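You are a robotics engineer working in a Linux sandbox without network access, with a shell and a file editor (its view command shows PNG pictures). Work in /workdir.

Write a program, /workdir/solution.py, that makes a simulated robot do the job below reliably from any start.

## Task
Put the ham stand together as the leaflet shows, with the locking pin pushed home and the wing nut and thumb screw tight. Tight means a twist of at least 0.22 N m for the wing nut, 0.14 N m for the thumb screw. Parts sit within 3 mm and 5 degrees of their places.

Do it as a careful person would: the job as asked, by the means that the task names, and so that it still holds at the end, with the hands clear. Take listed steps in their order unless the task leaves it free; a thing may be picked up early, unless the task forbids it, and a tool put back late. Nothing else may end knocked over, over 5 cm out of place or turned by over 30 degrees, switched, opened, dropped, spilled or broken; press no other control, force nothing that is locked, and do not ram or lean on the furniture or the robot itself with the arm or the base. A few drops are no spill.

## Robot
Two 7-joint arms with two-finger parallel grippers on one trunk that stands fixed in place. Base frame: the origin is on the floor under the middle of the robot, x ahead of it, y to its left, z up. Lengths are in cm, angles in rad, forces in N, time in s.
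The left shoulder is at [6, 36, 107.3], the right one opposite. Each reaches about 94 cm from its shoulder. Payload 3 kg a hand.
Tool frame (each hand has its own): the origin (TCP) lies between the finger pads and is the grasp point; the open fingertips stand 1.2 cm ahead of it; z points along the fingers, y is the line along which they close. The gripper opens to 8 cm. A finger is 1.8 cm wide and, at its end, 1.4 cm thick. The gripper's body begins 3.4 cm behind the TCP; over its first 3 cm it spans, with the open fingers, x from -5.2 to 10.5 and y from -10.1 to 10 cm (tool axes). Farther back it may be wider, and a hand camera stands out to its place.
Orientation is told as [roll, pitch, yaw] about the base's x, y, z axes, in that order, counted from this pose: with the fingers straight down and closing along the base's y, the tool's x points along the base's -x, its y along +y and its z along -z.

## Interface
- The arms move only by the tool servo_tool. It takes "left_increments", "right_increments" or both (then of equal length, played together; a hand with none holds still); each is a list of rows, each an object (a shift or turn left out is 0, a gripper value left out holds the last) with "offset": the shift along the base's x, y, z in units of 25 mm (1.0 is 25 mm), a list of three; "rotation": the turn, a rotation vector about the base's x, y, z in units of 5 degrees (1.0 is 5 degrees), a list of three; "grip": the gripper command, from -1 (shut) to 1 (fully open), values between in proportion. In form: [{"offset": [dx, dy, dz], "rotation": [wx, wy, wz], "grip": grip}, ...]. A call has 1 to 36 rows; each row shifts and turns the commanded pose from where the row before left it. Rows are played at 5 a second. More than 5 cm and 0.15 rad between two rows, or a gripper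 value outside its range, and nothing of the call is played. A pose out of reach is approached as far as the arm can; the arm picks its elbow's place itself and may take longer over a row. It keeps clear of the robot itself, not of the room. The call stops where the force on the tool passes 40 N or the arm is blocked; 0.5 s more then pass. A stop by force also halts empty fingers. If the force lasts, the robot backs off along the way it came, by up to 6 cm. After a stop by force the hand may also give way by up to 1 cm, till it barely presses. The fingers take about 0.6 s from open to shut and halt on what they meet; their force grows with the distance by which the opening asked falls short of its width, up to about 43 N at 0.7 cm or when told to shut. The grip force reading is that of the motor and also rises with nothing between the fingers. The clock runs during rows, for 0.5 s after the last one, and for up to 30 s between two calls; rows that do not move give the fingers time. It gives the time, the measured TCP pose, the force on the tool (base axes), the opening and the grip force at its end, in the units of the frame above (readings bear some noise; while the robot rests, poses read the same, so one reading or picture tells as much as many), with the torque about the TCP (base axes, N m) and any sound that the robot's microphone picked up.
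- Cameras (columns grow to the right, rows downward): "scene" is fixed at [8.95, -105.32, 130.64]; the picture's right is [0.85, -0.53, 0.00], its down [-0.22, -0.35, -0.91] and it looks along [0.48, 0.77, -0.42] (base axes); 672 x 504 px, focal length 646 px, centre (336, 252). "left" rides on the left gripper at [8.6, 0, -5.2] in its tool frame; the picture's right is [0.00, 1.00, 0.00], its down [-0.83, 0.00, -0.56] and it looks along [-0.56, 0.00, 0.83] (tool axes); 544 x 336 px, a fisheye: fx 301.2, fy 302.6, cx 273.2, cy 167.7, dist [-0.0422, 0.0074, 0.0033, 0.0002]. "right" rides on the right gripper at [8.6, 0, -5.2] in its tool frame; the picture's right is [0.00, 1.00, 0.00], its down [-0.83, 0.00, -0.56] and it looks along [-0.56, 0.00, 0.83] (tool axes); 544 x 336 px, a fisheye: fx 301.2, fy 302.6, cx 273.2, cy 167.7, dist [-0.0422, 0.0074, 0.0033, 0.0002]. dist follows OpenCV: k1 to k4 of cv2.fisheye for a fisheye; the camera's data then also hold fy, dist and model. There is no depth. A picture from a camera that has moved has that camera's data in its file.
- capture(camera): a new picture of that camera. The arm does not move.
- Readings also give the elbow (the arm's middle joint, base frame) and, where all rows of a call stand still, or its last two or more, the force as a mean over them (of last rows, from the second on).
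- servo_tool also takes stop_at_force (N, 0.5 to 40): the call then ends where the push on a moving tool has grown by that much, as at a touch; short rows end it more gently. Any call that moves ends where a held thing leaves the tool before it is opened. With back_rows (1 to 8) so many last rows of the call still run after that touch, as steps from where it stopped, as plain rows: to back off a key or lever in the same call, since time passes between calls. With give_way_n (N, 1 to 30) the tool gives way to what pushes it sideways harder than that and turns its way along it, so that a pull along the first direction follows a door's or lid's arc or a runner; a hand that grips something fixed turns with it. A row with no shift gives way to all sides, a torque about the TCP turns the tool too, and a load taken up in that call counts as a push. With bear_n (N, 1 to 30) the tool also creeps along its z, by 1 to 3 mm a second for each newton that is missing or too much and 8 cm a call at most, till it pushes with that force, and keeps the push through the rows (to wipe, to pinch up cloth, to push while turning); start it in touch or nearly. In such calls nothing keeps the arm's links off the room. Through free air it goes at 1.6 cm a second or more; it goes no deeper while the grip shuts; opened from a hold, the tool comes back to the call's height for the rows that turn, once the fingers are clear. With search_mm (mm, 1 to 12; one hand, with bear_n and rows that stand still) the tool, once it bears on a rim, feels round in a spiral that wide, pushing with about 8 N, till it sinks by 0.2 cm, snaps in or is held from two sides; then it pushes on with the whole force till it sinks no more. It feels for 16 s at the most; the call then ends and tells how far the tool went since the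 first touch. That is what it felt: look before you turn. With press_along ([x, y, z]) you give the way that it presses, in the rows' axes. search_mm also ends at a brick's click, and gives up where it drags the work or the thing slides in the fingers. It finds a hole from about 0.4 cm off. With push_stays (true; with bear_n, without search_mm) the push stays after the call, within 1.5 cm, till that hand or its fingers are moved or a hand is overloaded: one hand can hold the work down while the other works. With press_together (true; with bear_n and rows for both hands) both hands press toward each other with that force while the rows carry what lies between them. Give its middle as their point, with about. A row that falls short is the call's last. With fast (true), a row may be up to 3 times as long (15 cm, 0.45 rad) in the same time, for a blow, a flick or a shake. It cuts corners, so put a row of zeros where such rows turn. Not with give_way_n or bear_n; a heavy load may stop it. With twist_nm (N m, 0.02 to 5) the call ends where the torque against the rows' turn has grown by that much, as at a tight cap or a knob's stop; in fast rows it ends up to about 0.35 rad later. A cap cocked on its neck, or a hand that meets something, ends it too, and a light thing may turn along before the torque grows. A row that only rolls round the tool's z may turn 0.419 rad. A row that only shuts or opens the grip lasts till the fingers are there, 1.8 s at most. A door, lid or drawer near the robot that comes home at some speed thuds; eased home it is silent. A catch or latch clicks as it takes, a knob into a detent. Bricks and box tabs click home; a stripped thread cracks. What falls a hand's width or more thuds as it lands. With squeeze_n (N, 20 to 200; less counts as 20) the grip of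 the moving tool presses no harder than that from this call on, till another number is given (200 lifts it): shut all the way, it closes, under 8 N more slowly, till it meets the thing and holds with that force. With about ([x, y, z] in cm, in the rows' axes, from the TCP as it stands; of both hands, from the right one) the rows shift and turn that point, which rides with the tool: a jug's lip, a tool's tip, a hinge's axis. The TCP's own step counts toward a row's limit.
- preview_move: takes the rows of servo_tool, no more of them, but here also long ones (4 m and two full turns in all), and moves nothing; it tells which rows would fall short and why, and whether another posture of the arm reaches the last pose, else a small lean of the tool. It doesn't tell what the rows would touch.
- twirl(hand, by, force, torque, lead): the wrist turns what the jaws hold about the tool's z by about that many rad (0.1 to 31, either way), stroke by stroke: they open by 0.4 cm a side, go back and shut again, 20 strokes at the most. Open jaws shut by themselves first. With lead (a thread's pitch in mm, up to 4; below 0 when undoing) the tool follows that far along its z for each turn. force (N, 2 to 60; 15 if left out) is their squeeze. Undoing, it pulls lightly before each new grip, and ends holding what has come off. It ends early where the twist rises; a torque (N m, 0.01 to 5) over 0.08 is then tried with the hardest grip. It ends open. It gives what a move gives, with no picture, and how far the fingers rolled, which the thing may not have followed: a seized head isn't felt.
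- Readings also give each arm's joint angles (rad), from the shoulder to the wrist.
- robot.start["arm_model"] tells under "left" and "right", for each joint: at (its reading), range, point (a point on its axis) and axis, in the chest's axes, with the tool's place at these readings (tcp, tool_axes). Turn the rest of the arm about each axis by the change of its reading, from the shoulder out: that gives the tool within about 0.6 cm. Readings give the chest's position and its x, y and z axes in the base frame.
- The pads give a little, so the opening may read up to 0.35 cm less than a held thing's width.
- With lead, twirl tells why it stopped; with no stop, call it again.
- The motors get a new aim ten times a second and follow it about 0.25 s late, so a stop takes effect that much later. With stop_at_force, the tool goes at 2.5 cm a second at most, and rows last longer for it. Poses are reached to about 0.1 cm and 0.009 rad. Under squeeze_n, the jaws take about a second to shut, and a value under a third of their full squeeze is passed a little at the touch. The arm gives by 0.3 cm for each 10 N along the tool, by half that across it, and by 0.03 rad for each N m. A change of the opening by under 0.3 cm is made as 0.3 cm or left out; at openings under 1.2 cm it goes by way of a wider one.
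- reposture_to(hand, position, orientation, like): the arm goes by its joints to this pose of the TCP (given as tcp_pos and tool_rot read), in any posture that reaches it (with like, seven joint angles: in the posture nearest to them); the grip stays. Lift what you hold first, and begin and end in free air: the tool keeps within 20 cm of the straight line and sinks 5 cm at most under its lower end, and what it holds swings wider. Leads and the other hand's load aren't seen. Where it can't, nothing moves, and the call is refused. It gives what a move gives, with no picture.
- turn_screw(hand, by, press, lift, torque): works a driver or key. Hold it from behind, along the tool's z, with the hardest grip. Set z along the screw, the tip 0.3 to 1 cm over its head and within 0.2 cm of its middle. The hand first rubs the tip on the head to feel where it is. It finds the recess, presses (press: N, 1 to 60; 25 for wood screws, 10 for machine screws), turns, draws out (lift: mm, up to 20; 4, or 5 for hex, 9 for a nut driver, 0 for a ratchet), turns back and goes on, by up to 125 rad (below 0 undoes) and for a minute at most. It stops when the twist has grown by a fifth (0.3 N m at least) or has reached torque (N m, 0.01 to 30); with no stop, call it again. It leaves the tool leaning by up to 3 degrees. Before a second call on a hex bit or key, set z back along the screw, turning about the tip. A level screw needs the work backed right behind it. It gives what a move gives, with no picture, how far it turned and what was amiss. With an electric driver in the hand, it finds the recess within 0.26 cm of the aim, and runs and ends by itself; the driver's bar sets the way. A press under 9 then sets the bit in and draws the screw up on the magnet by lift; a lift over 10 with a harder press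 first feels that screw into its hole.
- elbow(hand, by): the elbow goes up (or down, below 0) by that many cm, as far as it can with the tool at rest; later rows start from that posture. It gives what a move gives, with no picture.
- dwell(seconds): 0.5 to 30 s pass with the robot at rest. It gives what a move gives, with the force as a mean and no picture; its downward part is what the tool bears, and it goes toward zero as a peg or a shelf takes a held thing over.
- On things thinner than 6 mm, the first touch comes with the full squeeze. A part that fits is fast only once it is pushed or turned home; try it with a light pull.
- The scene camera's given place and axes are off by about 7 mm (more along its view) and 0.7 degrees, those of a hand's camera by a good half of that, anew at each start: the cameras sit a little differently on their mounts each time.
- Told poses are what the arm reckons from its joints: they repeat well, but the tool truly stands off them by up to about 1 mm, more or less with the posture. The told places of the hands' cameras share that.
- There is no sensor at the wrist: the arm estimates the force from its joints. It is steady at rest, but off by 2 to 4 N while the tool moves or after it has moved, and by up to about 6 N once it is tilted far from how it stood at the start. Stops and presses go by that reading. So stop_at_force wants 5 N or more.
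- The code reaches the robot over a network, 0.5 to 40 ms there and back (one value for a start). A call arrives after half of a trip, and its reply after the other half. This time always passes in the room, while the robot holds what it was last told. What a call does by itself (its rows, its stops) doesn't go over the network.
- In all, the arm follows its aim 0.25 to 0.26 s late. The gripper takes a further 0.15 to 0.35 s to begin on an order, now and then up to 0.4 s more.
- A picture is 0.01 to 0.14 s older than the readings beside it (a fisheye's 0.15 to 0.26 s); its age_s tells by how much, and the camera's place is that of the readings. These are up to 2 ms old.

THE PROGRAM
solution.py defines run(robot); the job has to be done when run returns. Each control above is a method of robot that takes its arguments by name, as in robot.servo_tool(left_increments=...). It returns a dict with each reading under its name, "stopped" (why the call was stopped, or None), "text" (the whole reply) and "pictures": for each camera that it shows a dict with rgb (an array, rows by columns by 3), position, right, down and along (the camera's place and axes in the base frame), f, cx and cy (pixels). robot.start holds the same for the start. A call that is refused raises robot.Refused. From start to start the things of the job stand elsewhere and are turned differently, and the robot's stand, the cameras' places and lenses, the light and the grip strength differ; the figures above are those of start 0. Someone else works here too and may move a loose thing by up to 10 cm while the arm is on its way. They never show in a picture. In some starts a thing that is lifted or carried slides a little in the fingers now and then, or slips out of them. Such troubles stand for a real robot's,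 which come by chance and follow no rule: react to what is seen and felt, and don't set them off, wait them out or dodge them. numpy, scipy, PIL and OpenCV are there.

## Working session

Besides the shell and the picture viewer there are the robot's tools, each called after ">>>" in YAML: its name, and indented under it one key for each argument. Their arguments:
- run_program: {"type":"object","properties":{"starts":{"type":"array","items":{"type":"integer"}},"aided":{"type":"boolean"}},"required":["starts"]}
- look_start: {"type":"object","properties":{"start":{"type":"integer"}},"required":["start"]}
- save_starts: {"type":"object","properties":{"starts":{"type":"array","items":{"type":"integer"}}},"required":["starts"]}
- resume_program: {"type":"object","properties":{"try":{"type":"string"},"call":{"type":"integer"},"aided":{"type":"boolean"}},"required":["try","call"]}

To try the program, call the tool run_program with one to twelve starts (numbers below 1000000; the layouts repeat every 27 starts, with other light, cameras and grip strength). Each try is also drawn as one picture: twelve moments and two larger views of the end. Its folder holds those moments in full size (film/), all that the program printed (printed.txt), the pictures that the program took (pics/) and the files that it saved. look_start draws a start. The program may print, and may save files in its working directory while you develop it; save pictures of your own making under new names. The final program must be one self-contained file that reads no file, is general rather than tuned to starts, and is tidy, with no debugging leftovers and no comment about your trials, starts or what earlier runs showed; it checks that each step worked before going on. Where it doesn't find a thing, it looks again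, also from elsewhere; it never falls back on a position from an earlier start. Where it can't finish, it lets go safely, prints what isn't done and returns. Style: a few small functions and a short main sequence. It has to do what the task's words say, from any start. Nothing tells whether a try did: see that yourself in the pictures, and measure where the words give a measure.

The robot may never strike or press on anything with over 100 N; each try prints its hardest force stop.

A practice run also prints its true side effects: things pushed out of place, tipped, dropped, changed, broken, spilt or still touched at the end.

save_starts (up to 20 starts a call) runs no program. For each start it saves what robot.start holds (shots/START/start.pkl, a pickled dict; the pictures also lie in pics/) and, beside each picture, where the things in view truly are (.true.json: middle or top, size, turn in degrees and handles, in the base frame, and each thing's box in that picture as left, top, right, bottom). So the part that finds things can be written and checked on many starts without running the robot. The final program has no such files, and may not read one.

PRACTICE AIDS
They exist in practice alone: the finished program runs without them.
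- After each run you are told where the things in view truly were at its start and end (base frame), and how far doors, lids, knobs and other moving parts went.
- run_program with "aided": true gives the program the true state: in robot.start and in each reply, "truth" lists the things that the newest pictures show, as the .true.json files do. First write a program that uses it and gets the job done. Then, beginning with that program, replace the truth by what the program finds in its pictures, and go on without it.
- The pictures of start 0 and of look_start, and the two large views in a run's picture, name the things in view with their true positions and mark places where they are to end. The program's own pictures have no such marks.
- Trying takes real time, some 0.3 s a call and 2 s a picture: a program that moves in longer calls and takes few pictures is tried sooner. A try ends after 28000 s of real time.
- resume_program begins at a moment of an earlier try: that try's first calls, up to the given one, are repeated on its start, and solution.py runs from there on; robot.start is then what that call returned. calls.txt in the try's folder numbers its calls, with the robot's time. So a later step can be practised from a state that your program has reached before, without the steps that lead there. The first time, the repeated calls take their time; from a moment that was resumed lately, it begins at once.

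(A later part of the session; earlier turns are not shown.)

```bash
cd /workdir; ls; wc -l src/*.py *.py
```

```text
__pycache__
build.py
cam.py
core.py
dev.py
devv.py
exp.py
fake.py
harness.py
lay.py
mfit.py
off0.pkl
off1.pkl
p1.py
pics
runs
shots
solution.py
src
start0
t1.py
t10.py
t11.py
t12.py
t13.py
t14.py
t2.py
t3.py
t4.py
t5.py
t6.py
t7.py
t8.py
t9.py
tab.py
v1.py
v2.py
   170 src/a_geo.py
   122 src/b_parts.py
   220 src/c_arm.py
   195 src/d_see.py
    99 src/e_plan.py
   154 src/f_job.py
     5 build.py
    42 cam.py
   960 core.py
    42 dev.py
    92 devv.py
    70 exp.py
    32 fake.py
    91 harness.py
    22 lay.py
    36 mfit.py
    22 p1.py
    28 solution.py
    16 t1.py
    11 t10.py
    16 t11.py
    19 t12.py
     9 t13.py
     5 t14.py
    14 t2.py
    36 t3.py
    14 t4.py
    31 t5.py
    15 t6.py
    15 t7.py
    19 t8.py
    18 t9.py
    17 tab.py
     7 v1.py
     6 v2.py
  2670 total
```

```bash
cd /workdir; cat src/a_geo.py src/b_parts.py
```

```text
"""Puts the ham stand together as its leaflet shows.  Lengths in cm; a pose is a 4 x 4 matrix."""
import collections
import functools
import itertools

import cv2
import numpy as np
from scipy.sparse.csgraph import dijkstra
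from scipy.spatial import ConvexHull
from scipy.spatial.transform import Rotation

X, Y, Z = np.eye(3)


# ---------------------------------------------------------------- poses

def pose(at=(0, 0, 0), axes=None):
    out = np.eye(4)
    out[:3, 3] = at
    if axes is not None:
        out[:3, :3] = axes
    return out


def shift(x=0., y=0., z=0.):
    return pose((x, y, z))


def turn(axis, degrees):
    return pose(axes=Rotation.from_rotvec(unit(axis) * np.radians(degrees)).as_matrix())


def unit(v):
    return v / (np.linalg.norm(v, axis=-1, keepdims=True) + 1e-12)


def inv(p):
    return np.linalg.inv(p)


def carry(p, points):
    """Points given in the frame of a pose, or of each of many poses, in the outer frame."""
    at = p[..., :3, 3]
    return np.asarray(points) @ np.swapaxes(p[..., :3, :3], -1, -2) + (at if p.ndim == 2 else at[..., None, :])


def nudge(p, step):
    """The pose shifted by step[:3] and turned about its own origin by the rotation vector step[3:]."""
    return pose(p[:3, 3] + step[:3], Rotation.from_rotvec(step[3:]).as_matrix() @ p[:3, :3])


def gap(a, b):
    """The step that nudges pose a into pose b."""
    return np.r_[b[:3, 3] - a[:3, 3], Rotation.from_matrix(b[:3, :3] @ a[:3, :3].T).as_rotvec()]


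def apart(a, b):
    """Distance in cm and angle in degrees between two poses."""
    step = gap(a, b)
    return np.linalg.norm(step[:3]), np.degrees(np.linalg.norm(step[3:]))


def heading(p):
    return np.degrees(np.arctan2(p[1, 0], p[0, 0]))


# ---------------------------------------------------------------- shapes

def box(x0, x1, y0, y1, z0, z1):
    return np.array(list(itertools.product((x0, x1), (y0, y1), (z0, z1))), float)


def lathe(*profile, at=np.eye(4), n=24):
    """A round body about z from (radius, height) pairs."""
    a = (np.arange(n) + .5) * 2 * np.pi / n
    return carry(at, np.vstack([np.c_[r * np.cos(a), r * np.sin(a), np.full(n, h)] for r, h in profile]))


def prism(axis, lo, hi, *outline):
    """An outline in the other two axes, drawn out along one axis."""
    return np.array([np.insert(np.array(p, float), axis, w) for p in outline for w in (lo, hi)])


def skin(corners, step):
    """Points spread over the surface of a convex body."""
    hull = ConvexHull(corners)
    points = [hull.points[hull.vertices]]
    for triangle in hull.points[hull.simplices]:
        n = int(np.ptp(triangle, axis=0).max() / step * 2) + 1
        points.append(np.array([(i, j, n - i - j) for i in range(n + 1) for j in range(n + 1 - i)]) @ triangle / n)
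    points = np.vstack(points)
    return points[np.unique(np.floor(points / step), axis=0, return_index=True)[1]]


class Convex:
    def __init__(self, points):
        self.hull = ConvexHull(points)
        self.planes = self.hull.equations[np.unique(self.hull.equations.round(4) + 0., axis=0, return_index=True)[1]]

    def depth(self, points):
        """How far points lie outside (above 0) or inside."""
        return (points @ self.planes[:, :3].T + self.planes[:, 3]).max(-1)

    def span(self, points, rays):
        """Where rays enter and leave."""
        out = points @ self.planes[:, :3].T + self.planes[:, 3]
        rate = rays @ self.planes[:, :3].T + 1e-9
        t = -out / rate
        return np.where(rate < 0, t, 0).max(1).clip(0), np.where(rate > 0, t, 1e9).min(1)

    def edges(self, step):
        """Rows of place, direction, the normals of both faces and the length that the row stands for."""
        hull = self.hull
        for face, (corners, others) in enumerate(zip(hull.simplices, hull.neighbors)):
            for k, other in enumerate(others):
                m, n = hull.equations[[face, other], :3]
                if face < other and m @ n < .9995:
                    a, b = hull.points[np.delete(corners, k)]
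                    count = max(1, round(np.linalg.norm(b - a) / step))
                    for t in (np.arange(count) + .5) / count:
                        yield np.r_[a + t * (b - a), unit(b - a), m, n, np.linalg.norm(b - a) / count]


class Solid:
    """Convex bodies less convex hollows."""

    def __init__(self, bodies, hollows=()):
        self.bodies, self.hollows = [Convex(b) for b in bodies], [Convex(h) for h in hollows]
        self.corners = np.vstack(bodies)
        self.low, self.high = self.corners.min(0), self.corners.max(0)
        self.middle = (self.low + self.high) / 2
        self.radius = np.linalg.norm(self.corners - self.middle, axis=1).max()

    def depth(self, points):
        depth = np.min([b.depth(points) for b in self.bodies], 0)
        return np.max([depth] + [-h.depth(points) for h in self.hollows], 0)

    def hides(self, points, eye):
        rays = unit(eye - points)
        start = points + .04 * rays
        hollows = [h.span(start, rays) for h in self.hollows]
        hidden = np.zeros(len(points), bool)
        for body in self.bodies:
            enter, leave = body.span(start, rays)
            for lo, hi in hollows * 2:
                enter = np.where((lo <= enter + .01) & (hi > enter), hi, enter)
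            hidden |= (leave > enter + .02) & (enter < np.linalg.norm(eye - points, axis=1))
        return hidden


class Shape(Solid):
    """A solid with the edges that a camera can see of it."""

    def __init__(self, bodies, hollows=(), step=.3):
        super().__init__(bodies, hollows)
        rows = np.array([row for c in self.bodies + self.hollows for row in c.edges(step)])
        at, way, m = rows[:, :3], rows[:, 3:6], rows[:, 6:9]
        ring = [at + .015 * (np.cos(a) * m + np.sin(a) * np.cross(way, m)) for a in np.arange(.05, 6.3, np.pi / 18)]
        filled = np.mean([self.depth(p) < 0 for p in ring], 0)
        sharp = abs(filled - .5) > .07
        keep = (filled > .02) & (filled < .98) & (sharp | ((m * rows[:, 9:12]).sum(1) > .85))
        self.rows, self.sharp = rows[keep], sharp[keep]

    def outline(self, eye):
        """The edge rows seen from a place in the shape's own frame."""
        toward = eye - self.rows[:, :3]
        rim = ((toward * self.rows[:, 6:9]).sum(1) > 0) != ((toward * self.rows[:, 9:12]).sum(1) > 0)
        rows = self.rows[self.sharp | rim]
        return rows[~self.hides(rows[:, :3], eye)]



# ---------------------------------------------------------------- the hand

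HAND = [np.vstack([box(-1.9, 1.9, -10.2, 10.2, -3.5, -3.4), box(-3.1, 3.1, -10.2, 10.2, -10, -7.5)]),
        box(-5.4, -3, -1.5, 1.5, -8.6, -4.8), box(7.3, 11, -1.5, 1.5, -8.4, -4.7),
        prism(1, -1.2, 1.2, (3, -10.3), (3, -8.3), (8, -6.3), (8, -8.3))]
FINGER = [box(-.9, .9, 0, 1.4, -.45, 1.25), prism(0, -1, 1, (.3, -.45), (1.4, -.45), (2.6, -2.2), (2.6, -3.4), (.8, -3.4))]
HAND_SKIN = np.vstack([skin(body, 1.2) for body in HAND])
FINGER_SKIN = np.vstack([skin(body, .5) for body in FINGER])


def fingers(width):
    return [turn(Z, side) @ shift(y=width / 2) for side in (0, 180)]


def hand_points(width):
    return np.vstack([HAND_SKIN] + [carry(finger, FINGER_SKIN) for finger in fingers(width)])


# ---------------------------------------------------------------- the parts

ROUND = 12
SLACK = .8


class Kind(Shape):
    """A part that goes home along its own -z by a stroke and looks alike after one of so many folds about z.

    A pinch is where the jaws can take it: a point, the line of closing, the width there and a cost.
    """

    def __init__(self, bodies, hollows=(), fold=1, stroke=0., pinches=(), step=.2):
        super().__init__(bodies, hollows, step)
        self.fold, self.stroke = fold, stroke
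        self.turns = np.array([turn(Z, 360 * k / fold) for k in range(fold)])
        self.skin = np.vstack([skin(body, .8) for body in bodies])
        inside = np.mgrid[tuple(slice(lo + .05, hi, .15) for lo, hi in zip(self.low, self.high))].reshape(3, -1).T
        self.centre = (self.turns[:, :3, :3] @ inside[self.depth(inside) < 0].mean(0)).mean(0)
        self.grasps = [grasp for pinch in pinches for grasp in self.grasps_at(*pinch)]
        self.rests = list(self.resting_poses())

    def grasps_at(self, at, across, width, cost):
        """Tool poses all round a pinch at which the hand stays clear of the rest of the part."""
        points = hand_points(width + SLACK)
        for side, angle, lead in itertools.product((1, -1), range(0, 360, 15), (.4, .7, .95)):
            ahead = turn(across, angle)[:3, :3] @ -Z
            tool = pose(at - lead * ahead, np.c_[np.cross(side * across, ahead), side * across, ahead])
            if (self.fold % 2 or side > 0) and self.depth(carry(tool, points)).min() > .1:
                back = max(3.5, 2.5 - carry(inv(tool), self.skin)[abs(carry(inv(tool), self.skin)[:, 0]) < 2.2, 2].min())
                yield Grasp(tool, width, back, cost + 2 * lead ** 2)

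    def resting_poses(self):
        """The different ways in which the part can lie on a level top."""
        hull, seen = Convex(self.corners), []
        for plane in hull.planes:
            down, height = plane[:3], -plane[3] - plane[:3] @ self.centre
            likes = self.turns[:, :3, :3] @ down if self.fold < ROUND else [unit(np.r_[0, -np.hypot(*down[:2]), down[2]])]
            if hull.depth(self.centre + height * down) < 1e-3 and all(np.max(likes @ other) < .97 for other in seen):
                seen.append(likes[0])
                lying = pose(axes=Rotation.align_vectors([-Z], [likes[0]])[0].as_matrix())
                yield shift(z=height) @ lying @ shift(*-self.centre)


Grasp = collections.namedtuple('Grasp', 'tool width back cost')
RING = shift(3.05, 0, 3.72) @ turn(Y, 90)
WING = np.array([(.7, .25), (1.6, .47), (1.96, 1.38), (1.84, 2.28), (1.33, 2.28), (.7, 1.24)])


def tray(x, y, r, z):
    """A flat rectangle with rounded corners."""
    return np.vstack([lathe((r, z), at=shift(a * (x - r), b * (y - r)), n=16) for a in (1, -1) for b in (1, -1)])


BLOCK = Kind([prism(0, -3, 3, (-1.18, 0), (1.41, 0), (1.41, 1.2), (-.38, 4.53), (-1.18, 4.53)), box(-2.48, 2.48, -.69, .69, -1.55, 0)],
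             stroke=1.65, pinches=[((0, -.6, 3.7), X, 6, .3), ((0, -.4, 3), X, 6, 0), ((0, -.1, 1.8), X, 6, 0), ((0, .115, .9), Y, 2.6, .5)])
SPIKE = Kind([lathe((.54, 0), (.54, 1.6)), lathe((1.19, 1.6), (1.19, 2.8), (.5, 3.1)), lathe((.5, 3.1), (.15, 4.6))],
             fold=ROUND, stroke=1.6, pinches=[((0, 0, 2.55), Y, 2.36, 0)], step=.15)
DISH = Kind([np.vstack([tray(5.48, 3.48, .75, 2), tray(5.35, 3.35, .65, 0)])], [np.vstack([tray(5.38, 3.38, .7, 2), tray(5.08, 3.05, .45, .12)])],
            fold=2, stroke=.3, pinches=[((0, 0, 1.3), Y, 7, 0), ((3, 0, 1.3), Y, 7, .5), ((-3, 0, 1.3), Y, 7, .5)], step=.3)
UPRIGHT = Kind([box(-2.5, 2.5, -1.5, 1.5, 0, 20), prism(1, -1.5, 1.5, (2.5, 14.07), (7.2, 18.67), (7.2, 20), (2.5, 20)),
                lathe((.31, 20), (.31, 22.13), at=shift(-.6)), lathe((.2, 20), (.2, 20.95), at=shift(2))],
               [lathe((.52, -1.5), (.52, 1.5), at=shift(z=4.2) @ turn(X, 90))], stroke=6, step=.3,
               pinches=[((x, 0, z), Y, 3, 0) for x, z in ((1, 18.8), (-1, 18.8), (4, 18.8), (-1, 15), (-1, 11))]
               + [((0, 0, z), X, 5, 0) for z in (12.5, 9.5)] + [((0, 0, z), X, 5, 1) for z in (6, 2.5)])
PIN = Kind([lathe((.27, 0), (.435, .45), (.435, 5.46)), lathe((.8, 5.46), (.99, 6.3), (.99, 9.27), (.64, 9.7))],
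           fold=ROUND, stroke=5.5, pinches=[((0, 0, 7), Y, 1.96, 0)])
COLLAR = Kind([box(-4.75, 4.75, -1.5, 1.5, 0, .4), lathe((3.31, -1.1), (3.31, 1.1), at=RING, n=48), lathe((.96, 6.8), (.96, 7.9), at=shift(3.05))],
              [lathe((.455, 0), (.455, .4), at=shift(-2.95)), lathe((.35, 0), (.35, .4), at=shift(-.35)),
               lathe((3, -1.1), (3, 1.1), at=RING, n=48), lathe((.43, 6.3), (.43, 7.9), at=shift(3.05))],
              stroke=2.13, pinches=[((3.05, 0, 6.7), X, 2.2, 0), ((3.05, 3.1, 3.72), X, 2.2, .5), ((3.05, -3.1, 3.72), X, 2.2, .5)])
WASHER = Kind([lathe((1.225, 0), (1.225, .4))], [lathe((.45, 0), (.45, .4))],
              fold=ROUND, stroke=1.73, pinches=[((0, 0, .5), Y, 2.45, 0)], step=.15)
NUT = Kind([lathe((.91, 0), (.755, 1.22))] + [prism(1, -.17, .17, *WING * (side, 1)) for side in (1, -1)], [lathe((.43, 0), (.43, 1.22))],
           fold=2, stroke=1.33, pinches=[((0, 0, 1.6), X, 3.94, 0), ((0, 0, 1.35), X, 3.94, .1)], step=.12)
SCREW = Kind([lathe((.36, 0), (.36, 2.4)), lathe((.79, 2.4), (.79, 2.8)), lathe((1.5, 2.8), (1.5, 4.08), (1.36, 4.2))],
             fold=ROUND, stroke=2.4, pinches=[((0, 0, 3.55), Y, 2.9, 0), ((0, 0, 1.2), Y, .72, 1)], step=.15)

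BASE = Shape([box(-20, 20, -7.49, 7.49, 0, 2.8), box(-17.2, -9.8, -3.125, 3.125, 2.8, 7)],
             [box(-16.17, -10.83, -1.56, 1.56, 1, 7), box(-5.63, 5.63, -3.64, 3.64, 2.55, 2.8),
              lathe((.54, -3.125), (.54, 3.125), at=shift(-13.5, 0, 5.2) @ turn(X, 90)), lathe((.65, .8), (.65, 2.8), at=shift(12.5))]
             + [box(9.94, 15.06, y - .76, y + .76, 1.1, 2.8) for y in (-4.7, 4.7)], step=.5)
BOARD = Shape([box(-17.5, 17.5, -12.5, 12.5, 0, 1.4), box(-16.1, -8.7, 5.85, 11.15, 1.4, 3.4),
               box(13.35, 15.65, 1.85, 4.15, 1.4, 2.2), box(13.35, 15.65, -4.65, -2.35, 1.4, 2.6),
               box(9.7, 10.45, -9.85, -6.15, 1.4, 2.2), box(11.15, 11.9, -9.85, -6.15, 1.4, 2.2),
               box(3.55, 6.45, -9.95, -9.15, 1.4, 3.2), box(4.35, 5.65, -3.25, -2.35, 1.4, 3.2)],
              [box(-14.98, -9.82, 6.92, 10.08, 1.4, 3.4)]
              + [box(x - 2.53, x + 2.53, 9.15, 10.65, .5, 1.4) for x in (4.5, 12.5)], step=.5)

# Name: kind, the part that takes it, and its place in that part's frame; in the leaflet's order.
LEAFLET = {
    'first block': (BLOCK, 'base', shift(12.5, -4.7, 2.83)),
    'second block': (BLOCK, 'base', shift(12.5, 4.7, 2.83) @ turn(Z, 180)),
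    'spike': (SPIKE, 'base', shift(12.5, 0, 1.2)),
    'dish': (DISH, 'base', shift(0, 0, 2.5)),
    'upright': (UPRIGHT, 'base', shift(-13.5, 0, 1)),
    'pin': (PIN, 'base', shift(-13.5, 2.33, 5.2) @ turn(X, 90)),
    'collar': (COLLAR, 'upright', shift(2.35, 0, 20)),
    'washer': (WASHER, 'upright', shift(-.6, 0, 20.4)),
    'wing nut': (NUT, 'upright', shift(-.6, 0, 20.8)),
    'thumb screw': (SCREW, 'collar', shift(3.05, 0, 5.5)),
}
```

```bash
cd /workdir; cat src/c_arm.py src/d_see.py
```

```text
# ---------------------------------------------------------------- the arms

MARGIN = 1.6


class Trouble(Exception):
    """A step did not work."""


class Thing:
    """A shape and where it is."""

    def __init__(self, name, shape, at):
        self.name, self.shape, self.pose = name, shape, at

    @property
    def middle(self):
        return carry(self.pose, self.shape.middle)

    def nudge(self, step):
        """Shifts it and turns it about its middle."""
        self.pose = nudge(self.pose @ shift(*self.shape.middle), step) @ shift(*-self.shape.middle)


def clearance(points, things, radii=0., far=3.):
    """For each set of points, or of balls, how far it stays from the things; no more than far is told."""
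    flat, radii = points.reshape(-1, 3), np.broadcast_to(radii, points.shape[:-1]).ravel()
    least, low, high = np.full(len(flat), far), points.min(-2), points.max(-2)
    reach = far + radii.max()
    for thing in things:
        corners = carry(thing.pose, thing.shape.corners)
        lo, hi = corners.min(0) - reach, corners.max(0) + reach
        near = np.flatnonzero(np.repeat(((high > lo) & (low < hi)).all(-1), points.shape[-2]))
        near = near[((flat[near] > lo) & (flat[near] < hi)).all(1)]
        if len(near):
            least[near] = np.minimum(least[near], thing.shape.depth(carry(inv(thing.pose), flat[near])) - radii[near])
    return least.reshape(points.shape[:-1]).min(-1)


class Chain:
    """The kinematics of one arm, for many postures at once."""
    RADII = np.array([6.5, 5.5, 5.5, 6.5, 6.2, 6.5, 6.8, 6.8, 8.5])

    def __init__(self, start, side):
        model, chest = start['arm_model'][side], pose(start['chest position'], np.transpose(start['chest axes']))
        self.at, (self.low, self.high) = np.array(model['at']), np.transpose(model['range'])
        self.points, self.axes = carry(chest, model['point']), unit(np.array(model['axis']) @ chest[:3, :3].T)
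        self.tool, self.mirror = read_pose(start, side), np.sign(self.axes[0, 2])
        self.low, self.high = self.low + (.2, .1, 1.5, .55, .9, .9, .12), self.high - (.2, .1, 1.5, .15, .9, .15, .12)

    def forward(self, q):
        """The tool's poses, and a point and the axis of each joint."""
        frame, points, axes = np.tile(np.eye(4), (len(q), 1, 1)), [], []
        for point, axis, angle in zip(self.points, self.axes, (q - self.at).T[..., None, None]):
            points.append(carry(frame, point[None])[:, 0])
            axes.append(frame[:, :3, :3] @ axis)
            spin = np.zeros((4, 4))
            spin[:3] = np.c_[np.cross(np.eye(3), axis), np.cross(point, axis)]
            frame = frame @ (np.eye(4) + np.sin(angle) * spin + (1 - np.cos(angle)) * (spin @ spin))
        return frame @ self.tool, np.stack(points, 1), np.stack(axes, 1)

    def seed(self, tools):
        """Elbow-up postures that point the arm at the tools and roll the hand like them."""
        way = tools[:, :3, 3] - 20 * tools[:, :3, 2] - self.points[0]
        q = np.tile([0, .4, 0, 1.7, 0, 1.5, 0], (len(tools), 1))
        q[:, 0] = np.arctan2(way[:, 1], way[:, 0]) * self.mirror
        now, _, axes = self.forward(q)
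        spin = tools[:, :3, :3] @ np.swapaxes(now[:, :3, :3], 1, 2)
        sine = (axes[:, 6] * np.cross(np.swapaxes(now[:, :3, :3], 1, 2), np.swapaxes(tools[:, :3, :3], 1, 2)).sum(1)).sum(1)
        cosine = np.trace(spin, axis1=1, axis2=2) - (now[:, :3, 2] * tools[:, :3, 2]).sum(1)
        middle = (self.low[6] + self.high[6]) / 2
        q[:, 6] = (np.arctan2(sine, cosine) - middle + np.pi) % (2 * np.pi) + middle - np.pi
        return q

    def solve(self, tools, q=None, pull=.1, rounds=16):
        """Postures that come nearest to the tool poses, and the strain in each: infinite where it falls short."""
        q = self.seed(tools) if q is None else np.array(np.broadcast_to(q, (len(tools), 7)))
        for left in range(rounds, -1, -1):
            now, points, axes = self.forward(q)
            miss = np.c_[(tools - now)[:, :3, 3] / 30, np.cross(now[:, :3, :3], tools[:, :3, :3], axis=1).sum(2) / 2]
            if left:
                rates = np.concatenate([np.cross(axes, now[:, None, :3, 3] - points) / 30, axes], 2)
                ease = -pull * (left > 4) * q * (0, 0, 1, 0, .5, 0, 0)
                wanted = miss - (ease[:, None] @ rates)[:, 0]
                rates = rates * np.where((q <= self.low) | (q >= self.high), .1 if left % 4 else 1, 1)[..., None]
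                step = ease + (rates @ np.linalg.solve(np.swapaxes(rates, 1, 2) @ rates + .003 * np.eye(6), wanted[..., None]))[..., 0]
                q = (q + step / np.maximum(1, abs(step).max(1, keepdims=True) / .4)).clip(self.low, self.high)
        room = np.minimum(q - self.low, self.high - q)
        strain = ((1 - room / .4).clip(0) ** 2).sum(1) + .3 * (q[:, 2] ** 2 + q[:, 4] ** 2)
        facing = (now[:, :3, :3] * tools[:, :3, :3]).sum((1, 2)) > 2
        return q, np.where((np.linalg.norm(miss, axis=1) < .003) & facing, strain, np.inf)

    def balls(self, q):
        """Where the balls lie that enclose the wrist and the forearm."""
        tool, points, axes = self.forward(q)
        forearm = [points[:, 5] + self.mirror * (inward * axes[:, 5] - back * axes[:, 4])
                   for back, inward in ((0, 0), (0, 7.5), (9, 6.5), (19, 2), (28, 0))]
        return np.stack([tool[:, :3, 3] - back * tool[:, :3, 2] for back in (14, 19, 25)] + forearm + [points[:, 3]], 1)


def read_pose(reply, side):
    return pose(reply[side + '_tcp_pos'], Rotation.from_euler('xyz', reply[side + '_tool_rot']).as_matrix()) @ turn(Y, 180)


class Arm:
    """One arm: its latest readings, what it holds, and its moves."""

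    def __init__(self, robot, side):
        self.robot, self.side, self.chain = robot, side, Chain(robot.start, side)
        self.held = self.hold = None
        self.note(robot.start)
        lens = robot.start['pictures'][side]
        self.mount = inv(self.tool) @ pose(lens['position'], Rotation.from_matrix(np.c_[lens['right'], lens['down'], lens['along']]).as_matrix())

    def note(self, reply):
        side = self.side
        self.tool, self.joints = read_pose(reply, side), np.array(reply[side + '_joint angles'])
        self.width, self.force = reply[side + '_grip_width'], np.array(reply[side + '_contact_force'])
        if self.held:
            self.held.pose = self.tool @ self.hold
        return reply

    def play(self, rows, **options):
        return self.note(self.robot.servo_tool(**{self.side + '_increments': rows}, **options))

    def follow(self, poses, **options):
        """Takes the tool through poses that lie a row apart.  Tells why it was stopped, if it was."""
        for first in range(0, len(poses), 36):
            piece = list(poses[first:first + 36])
            steps = [gap(a, b) for a, b in zip([self.tool if first == 0 else poses[first - 1]] + piece, piece)]
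            stopped = self.play([dict(offset=list(s[:3] / 2.5), rotation=list(np.degrees(s[3:]) / 5)) for s in steps], **options)['stopped']
            if stopped:
                return stopped

    def move(self, to, step=2., **options):
        """A straight move."""
        return self.follow(between([self.tool, to], step), **options)

    def grip(self, width, **options):
        self.play([dict(grip=float(np.clip(width / 4 - 1, -1, 1))), {}], **options)

    def body(self):
        """This arm as a thing in the other one's way."""
        balls = carry(inv(self.tool), self.chain.balls(self.joints[None])[0])
        cube = lathe((.5, -1), (1.05, -.45), (1.05, .45), (.5, 1), n=8)
        bodies = HAND + [carry(finger, body) for finger in fingers(self.width) for body in FINGER]
        return Thing(self.side + ' arm', Solid(bodies + [at + r * cube for at, r in zip(balls, self.chain.RADII)]), self.tool)

    def room(self, q, things, tools=None, width=None):
        """The clearance of the arm, and of what it holds, in each of these postures."""
        points = hand_points(self.width if width is None else width)
        if self.held:
            points = np.vstack([points, carry(self.hold, self.held.shape.skin)])
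        tools = self.chain.forward(q)[0] if tools is None else tools
        return np.minimum(clearance(carry(tools, points), things), clearance(self.chain.balls(q), things, self.chain.RADII))

    def route(self, to, end, things):
        """The shortest clear chain of straight joint moves to a posture, by way of postures round both ends."""
        scattered = np.random.default_rng(0).normal((-.5, 0, 1), 1, (60, 3)) * np.linspace(1.5, 9, 60)[:, None]
        offsets = np.vstack([np.outer((3, 6, 10, 15, 22, 30), Z), scattered])
        nodes = np.vstack([self.chain.solve(np.array([shift(*offset) @ at for offset in offsets]), q)[0]
                           for at, q in ((self.tool, self.joints), (to, end))])
        nodes = np.vstack([self.joints, end, nodes[self.room(nodes, things) > MARGIN]])
        rooms = self.room(nodes, things)
        rooms[:2] -= .1 + abs(rooms[:2]) / 2
        lengths = np.linalg.norm((nodes[:, None] - nodes) * (1, 1, .7, .7, .4, .4, .2), axis=2) + .1

        @functools.cache
        def clear(a, b):
            way = abs(nodes[b] - nodes[a]).max()
            share = np.linspace(0, 1, int(way / .03) + 3)
            needed = np.minimum(np.minimum(rooms[a] + 3 * way * share, rooms[b] + 3 * way * (1 - share)), MARGIN - .1)
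            q = nodes[a] + share[:, None] * (nodes[b] - nodes[a])
            return all((self.room(q[k::3], things) >= needed[k::3]).all() for k in (1, 0, 2))

        for _ in range(600):
            before, path = dijkstra(lengths, indices=0, return_predecessors=True)[1], [1]
            if before[1] < 0:
                break
            while path[0]:
                path.insert(0, before[path[0]])
            edges = sorted(zip(path, path[1:]), key=lambda edge: rooms[list(edge)].min())
            blocked = next((edge for edge in edges if not clear(*edge)), None)
            if not blocked:
                return nodes[path]
            lengths[blocked] = 0
        raise Trouble('the %s arm finds no free way' % self.side)

    def travel(self, to, things):
        """Goes to a pose round whatever is in the way."""
        for _ in range(3):
            (end,), (strain,) = self.chain.solve(to[None])
            if np.isinf(strain):
                raise Trouble('the %s arm cannot reach' % self.side)
            corners, poses = self.route(to, end, things), [self.tool]
            for a, b in zip(corners, corners[1:]):
                tools = self.chain.forward(np.linspace(a, b, 30))[0]
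                errors = np.linspace(gap(tools[0], poses[-1]), gap(tools[-1], to) * (b == end).all(), 30)
                poses += between([nudge(*pair) for pair in zip(tools, errors)], 3.)
            stopped = self.follow(poses[1:])
            if stopped:
                raise Trouble(stopped)
            distance, angle = apart(self.tool, to)
            if distance < .4 and angle < 2:
                return
        raise Trouble('the %s arm falls short' % self.side)


def between(poses, step):
    """Poses along a path, at most step cm and 7 degrees apart and closer at its ends; the first is left out."""
    steps = np.array([gap(a, b) for a, b in zip(poses, poses[1:])])
    along = np.r_[0, np.cumsum(np.maximum(np.linalg.norm(steps[:, :3], axis=1) / step, np.linalg.norm(steps[:, 3:], axis=1) / .12) + 1e-6)]
    for count in itertools.count(max(1, int(along[-1]))):
        pace = np.minimum(np.minimum(np.arange(count) + 1, count - np.arange(count)) * max(.3, .6 / step), 1)
        if pace.sum() >= along[-1]:
            break
    places = np.interp(np.cumsum(pace) / pace.sum() * along[-1], along, np.arange(len(poses)))
    return [nudge(poses[k], steps[k] * (place - k)) for place in places for k in [min(int(place), len(steps) - 1)]]


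# ---------------------------------------------------------------- seeing

FINGER_SOLID = Solid(FINGER)
DICE = np.random.default_rng(0).normal(size=(1500, 6)) * np.linspace(0, 1, 1500)[:, None] ** .15


class View:
    """A picture from a hand's camera, taken at rest."""

    def __init__(self, arm):
        arm.note(arm.robot.dwell(seconds=.5))
        self.lens = arm.robot.capture(camera=arm.side)['pictures'][arm.side]
        self.arm, self.tool, self.error = arm, arm.tool, np.zeros(6)
        self.blinds = [Thing('finger', FINGER_SOLID, arm.tool @ finger) for finger in fingers(arm.width)]
        self.image = cv2.GaussianBlur(255 * (self.lens['rgb'].astype(np.float32) / 255) ** 1.5, (0, 0), .7)
        self.size, self.maps = np.array(self.image.shape[1::-1]), {}

    @property
    def camera(self):
        return nudge(self.tool @ self.arm.mount, self.error) if self.error.any() else self.tool @ self.arm.mount

    def project(self, x, y, z):
        """The columns and rows of points that are given in the camera's frame."""
        lens, r = self.lens, np.sqrt(x * x + y * y) + 1e-6
        angle = np.arctan2(r, z)
        square, bent = np.minimum(angle, 1.3) ** 2, 0
        for k in lens['dist'][::-1]:
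            bent = (bent + float(k)) * square
        bent = (bent + 1) * angle / r
        return x * bent * float(lens['f']) + float(lens['cx']), y * bent * float(lens['fy']) + float(lens['cy'])

    def pixels(self, points):
        return np.stack(self.project(*carry(inv(self.camera), points).T), -1)

    def covers(self, points, margin):
        pixels = self.pixels(points)
        return ((pixels > -margin) & (pixels < self.size - 1 + margin)).all(-1)

    def sees(self, points, others):
        """Which of the points are in the picture and not hidden."""
        eye, seen = self.camera[:3, 3], self.covers(points, -4)
        rays = unit(points - eye)
        for other in list(others) + self.blinds:
            to = other.middle - eye
            near = np.flatnonzero(seen & (to @ to - (rays @ to) ** 2 < other.shape.radius ** 2))
            if len(near):
                back = inv(other.pose)
                seen[near] = ~other.shape.hides(carry(back, points[near]), carry(back, eye))
        return seen

    def outline(self, thing, others=None):
        """The points of a thing's edges that it and the others don't hide, their pixels, the edges' normals and lengths."""
        rows = thing.shape.outline(carry(inv(thing.pose), self.camera[:3, 3]))
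        if others is not None:
            rows = rows[self.sees(carry(thing.pose, rows[:, :3]), [other for other in others if other is not thing])]
        points = carry(thing.pose, rows[:, :3])
        pixels = self.pixels(points)
        along = (self.pixels(points + .01 * rows[:, 3:6] @ thing.pose[:3, :3].T) - pixels) * 100
        return points, pixels, unit(along)[:, ::-1] * (1, -1), np.linalg.norm(along, axis=1) * rows[:, 12]

    def offsets(self, pixels, normals, reach):
        """How far along each normal the picture has its edge, and how clear that is, from 0 to 1."""
        steps = np.arange(-reach - 1, reach + 1.01, .5)
        lines = pixels[:, None] + steps[:, None] * normals[:, None]
        lines = [(lines + k * normals[:, None, ::-1] * (1, -1)).astype(np.float32) for k in (-1, 0, 1)]
        profile = np.mean([cv2.remap(self.image, line, None, cv2.INTER_LINEAR, borderMode=cv2.BORDER_REPLICATE) for line in lines], 0)
        slope = np.linalg.norm(profile[:, 2:] - profile[:, :-2], axis=2) / (2 * np.sqrt(profile.mean((1, 2)) + 8))[:, None]
        peak = (slope[:, 1:-1] >= slope[:, :-2]) & (slope[:, 1:-1] > slope[:, 2:])
        merit = peak * np.sqrt(slope[:, 1:-1]) * np.exp(-(steps[2:-2] / reach) ** 2)
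        row, best = np.arange(len(pixels)), merit.argmax(1)
        a, b, c = (slope[row, best + k] for k in range(3))
        offset = steps[best + 2] + (.25 * (a - c) / np.minimum(a - 2 * b + c, -1e-6)).clip(-.5, .5)
        return offset, (merit[row, best] > 0) * (b > .12) * b / (b + .4)

    def edge_maps(self, reach):
        """For eight directions: how much more of such an edge lies within reach of a pixel than is usual there."""
        if reach not in self.maps:
            rows, columns = np.gradient(self.image, axis=(0, 1))
            square = ((columns + 1j * rows) ** 2).sum(2) / (cv2.blur(self.image.mean(2), (9, 9)) + 8)
            slope, angle = np.sqrt(abs(square)).astype(np.float32), np.angle(square) / 2
            grid, across = np.mgrid[:self.size[1], :self.size[0]][::-1], np.array([np.cos(angle), np.sin(angle)])
            crest = np.all([slope >= cv2.remap(slope, *(grid + k * across).astype(np.float32), cv2.INTER_LINEAR) for k in (1, -1)], 0)
            maps = []
            for way in np.arange(8) * np.pi / 8:
                edges = crest * (slope > .12) * slope / (slope + .4) * np.exp(-6 * np.sin(angle - way) ** 2)
                near = cv2.dilate(edges.astype(np.float32), cv2.getStructuringElement(cv2.MORPH_ELLIPSE, (2 * reach - 1,) * 2))
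                maps.append(cv2.GaussianBlur(near, (0, 0), .3 + reach / 3) - .7 * cv2.GaussianBlur(near, (0, 0), 4 * reach) - .03)
            self.maps[reach] = np.pad(np.array(maps)[:, 2:-2, 2:-2], ((0, 0), (2, 2), (2, 2)))
        return self.maps[reach]

    def matches(self, thing, steps, blur, count, others=None):
        """The edge maps' values at so many points of a thing's outline, after each of many small steps of it."""
        points, _, normals, lengths = self.outline(thing, others)
        if lengths.sum() < 20:
            return np.zeros((len(steps), 0), np.float32)
        picks = np.searchsorted(np.cumsum(lengths), np.arange(.5, count) / count * lengths.sum())
        points, ways = points[picks], np.round(np.arctan2(*normals[picks].T[::-1]) * 8 / np.pi).astype(np.int32) % 8
        back, (width, height) = inv(self.camera), map(int, self.size)
        maps = self.edge_maps(int(np.clip(blur * self.lens['f'] / np.linalg.norm(carry(back, thing.middle)) + 1, 2, 5)))
        rates = np.concatenate([np.tile(np.eye(3)[:, None], (1, count, 1)), np.cross(np.eye(3)[:, None], points - thing.middle)])
        rates = np.concatenate([rates @ back[:3, :3].T, carry(back, points)[None]]).transpose(2, 0, 1)
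        columns, rows = self.project(*np.c_[steps, np.ones(len(steps))].astype(np.float32) @ rates.astype(np.float32))
        columns, rows = ((at + .5).clip(0, most - 1).astype(np.int32) for at, most in ((columns, width), (rows, height)))
        return maps.take((ways * height + rows) * width + columns)


def merits(thing, steps, views, *options):
    """How strongly the pictures speak for a thing after each of many steps."""
    values = np.hstack([np.zeros((len(steps), 0), np.float32)] + [view.matches(thing, steps, *options) for view in views])
    return values.sum(1) / np.sqrt((values != 0).sum(1) + 40)


def search(shape, poses, spots, step, views, count):
    """So many different poses, out of all poses at all spots, in which a shape matches the pictures best."""
    found, best = [], []
    cells = np.unique(np.floor((spots - spots.min(0)) / max(13, 1.2 * shape.radius)), axis=0, return_inverse=True)[1]
    for near in (spots[cells == cell] for cell in range(cells.max() + 1)):
        seeing = [view for view in views if view.covers(near, 0).any()]
        for at in poses:
            scores = merits(Thing('', shape, shift(*near.mean(0)) @ at), np.c_[near - near.mean(0), 0 * near], seeing, .6 * step, 40)
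            found += [(scores[k], near[k], at) for k in np.argsort(-scores)[:3]]
    for _, spot, at in sorted(found, key=lambda entry: -entry[0]):
        if all(mismatch(shape, shift(*spot) @ at, other) > 2.5 * step for other in best):
            best.append(shift(*spot) @ at)
            if len(best) == count:
                break
    return best


def mismatch(shape, a, b):
    """How far at most the corners of a shape in one pose are from any in another."""
    corners = shape.corners[::1 + len(shape.corners) // 24]
    return np.linalg.norm(carry(a, corners)[:, None] - carry(b, shape.corners), axis=2).min(1).max()


def spread(shifts, turns, frame=np.eye(4)):
    """How far a pose may be off: cm along the axes of a frame and degrees about them."""
    return np.kron(np.eye(2), frame[:3, :3]) * np.r_[np.broadcast_to(shifts, 3), np.radians(np.broadcast_to(turns, 3))]


def rough_fit(thing, loose, views, others):
    """Moves a thing, within its spread, to about where its edges match the pictures best."""
    x = np.zeros(6)
    for scale in (1.3, .6, .3):
        steps = scale * DICE
        scores = merits(thing, steps @ loose.T, views, .3 * scale * abs(loose[:3]).max(), 100, others) - .03 * ((x + steps) ** 2).sum(1)
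        x += steps[scores.argmax()]
        thing.nudge(loose @ steps[scores.argmax()])


def fit(loose, views, others, reaches=(4, 3, 2, 1.5), calibrate=False):
    """Moves things, given with their spreads, until their edges lie on those in the pictures.

    The cameras' mounts are fitted too if asked.  Tells for each thing how well it agrees, from 0 to 1.
    """
    arms = list(dict.fromkeys(view.arm for view in views)) if calibrate else []
    spreads = dict(loose) | {view: spread(.04, .05) for view in views[len(views) == 1:]} | {arm: spread(.5, .6) for arm in arms}
    columns = {key: slice(6 * k, 6 * k + 6) for k, key in enumerate(spreads)}
    x, scores = np.zeros(6 * len(spreads)), np.zeros(len(loose))
    for reach in reaches:
        parts = []
        for view, (k, thing) in itertools.product(views, enumerate(loose)):
            points, pixels, normals, lengths = view.outline(thing, others)
            if len(points):
                pull = np.stack([((view.pixels(points + .01 * e) - pixels) * normals).sum(1) * 100 for e in np.eye(3)], 1)
                rates = np.zeros((len(points), len(x)))
                about_eye = -np.c_[pull, np.cross(points - view.camera[:3, 3], pull)]
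                for key, rate in ((thing, np.c_[pull, np.cross(points - thing.middle, pull)]), (view, about_eye),
                                  (view.arm, about_eye @ np.kron(np.eye(2), view.tool[:3, :3]))):
                    if key in spreads:
                        rates[:, columns[key]] = rate @ spreads[key]
                parts.append((rates, *view.offsets(pixels, normals, reach), np.minimum(lengths / 4, 1), np.full(len(points), k)))
        if not parts:
            break
        rates, offsets, clear, lengths, owners = map(np.concatenate, zip(*parts))
        step = np.zeros(len(x))
        for _ in range(6):
            weights = clear * lengths / (1 + ((offsets - rates @ step) / (reach / 3)) ** 2) ** 2
            step = np.linalg.solve(rates.T @ (rates * weights[:, None]) + np.eye(len(x)), rates.T @ (weights * offsets) - x)
        x += step
        for key in spreads:
            change = spreads[key] @ step[columns[key]]
            if key in loose:
                key.nudge(change)
            elif key in arms:
                key.mount = nudge(key.mount, change)
            else:
                key.error = key.error + change
        hits = clear * lengths * np.exp(-(offsets - rates @ step) ** 2)
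        scores = np.bincount(owners, hits, len(loose)) / (np.bincount(owners, lengths, len(loose)) + 5)
    for view in views:
        view.error = np.zeros(6)
    return scores
```

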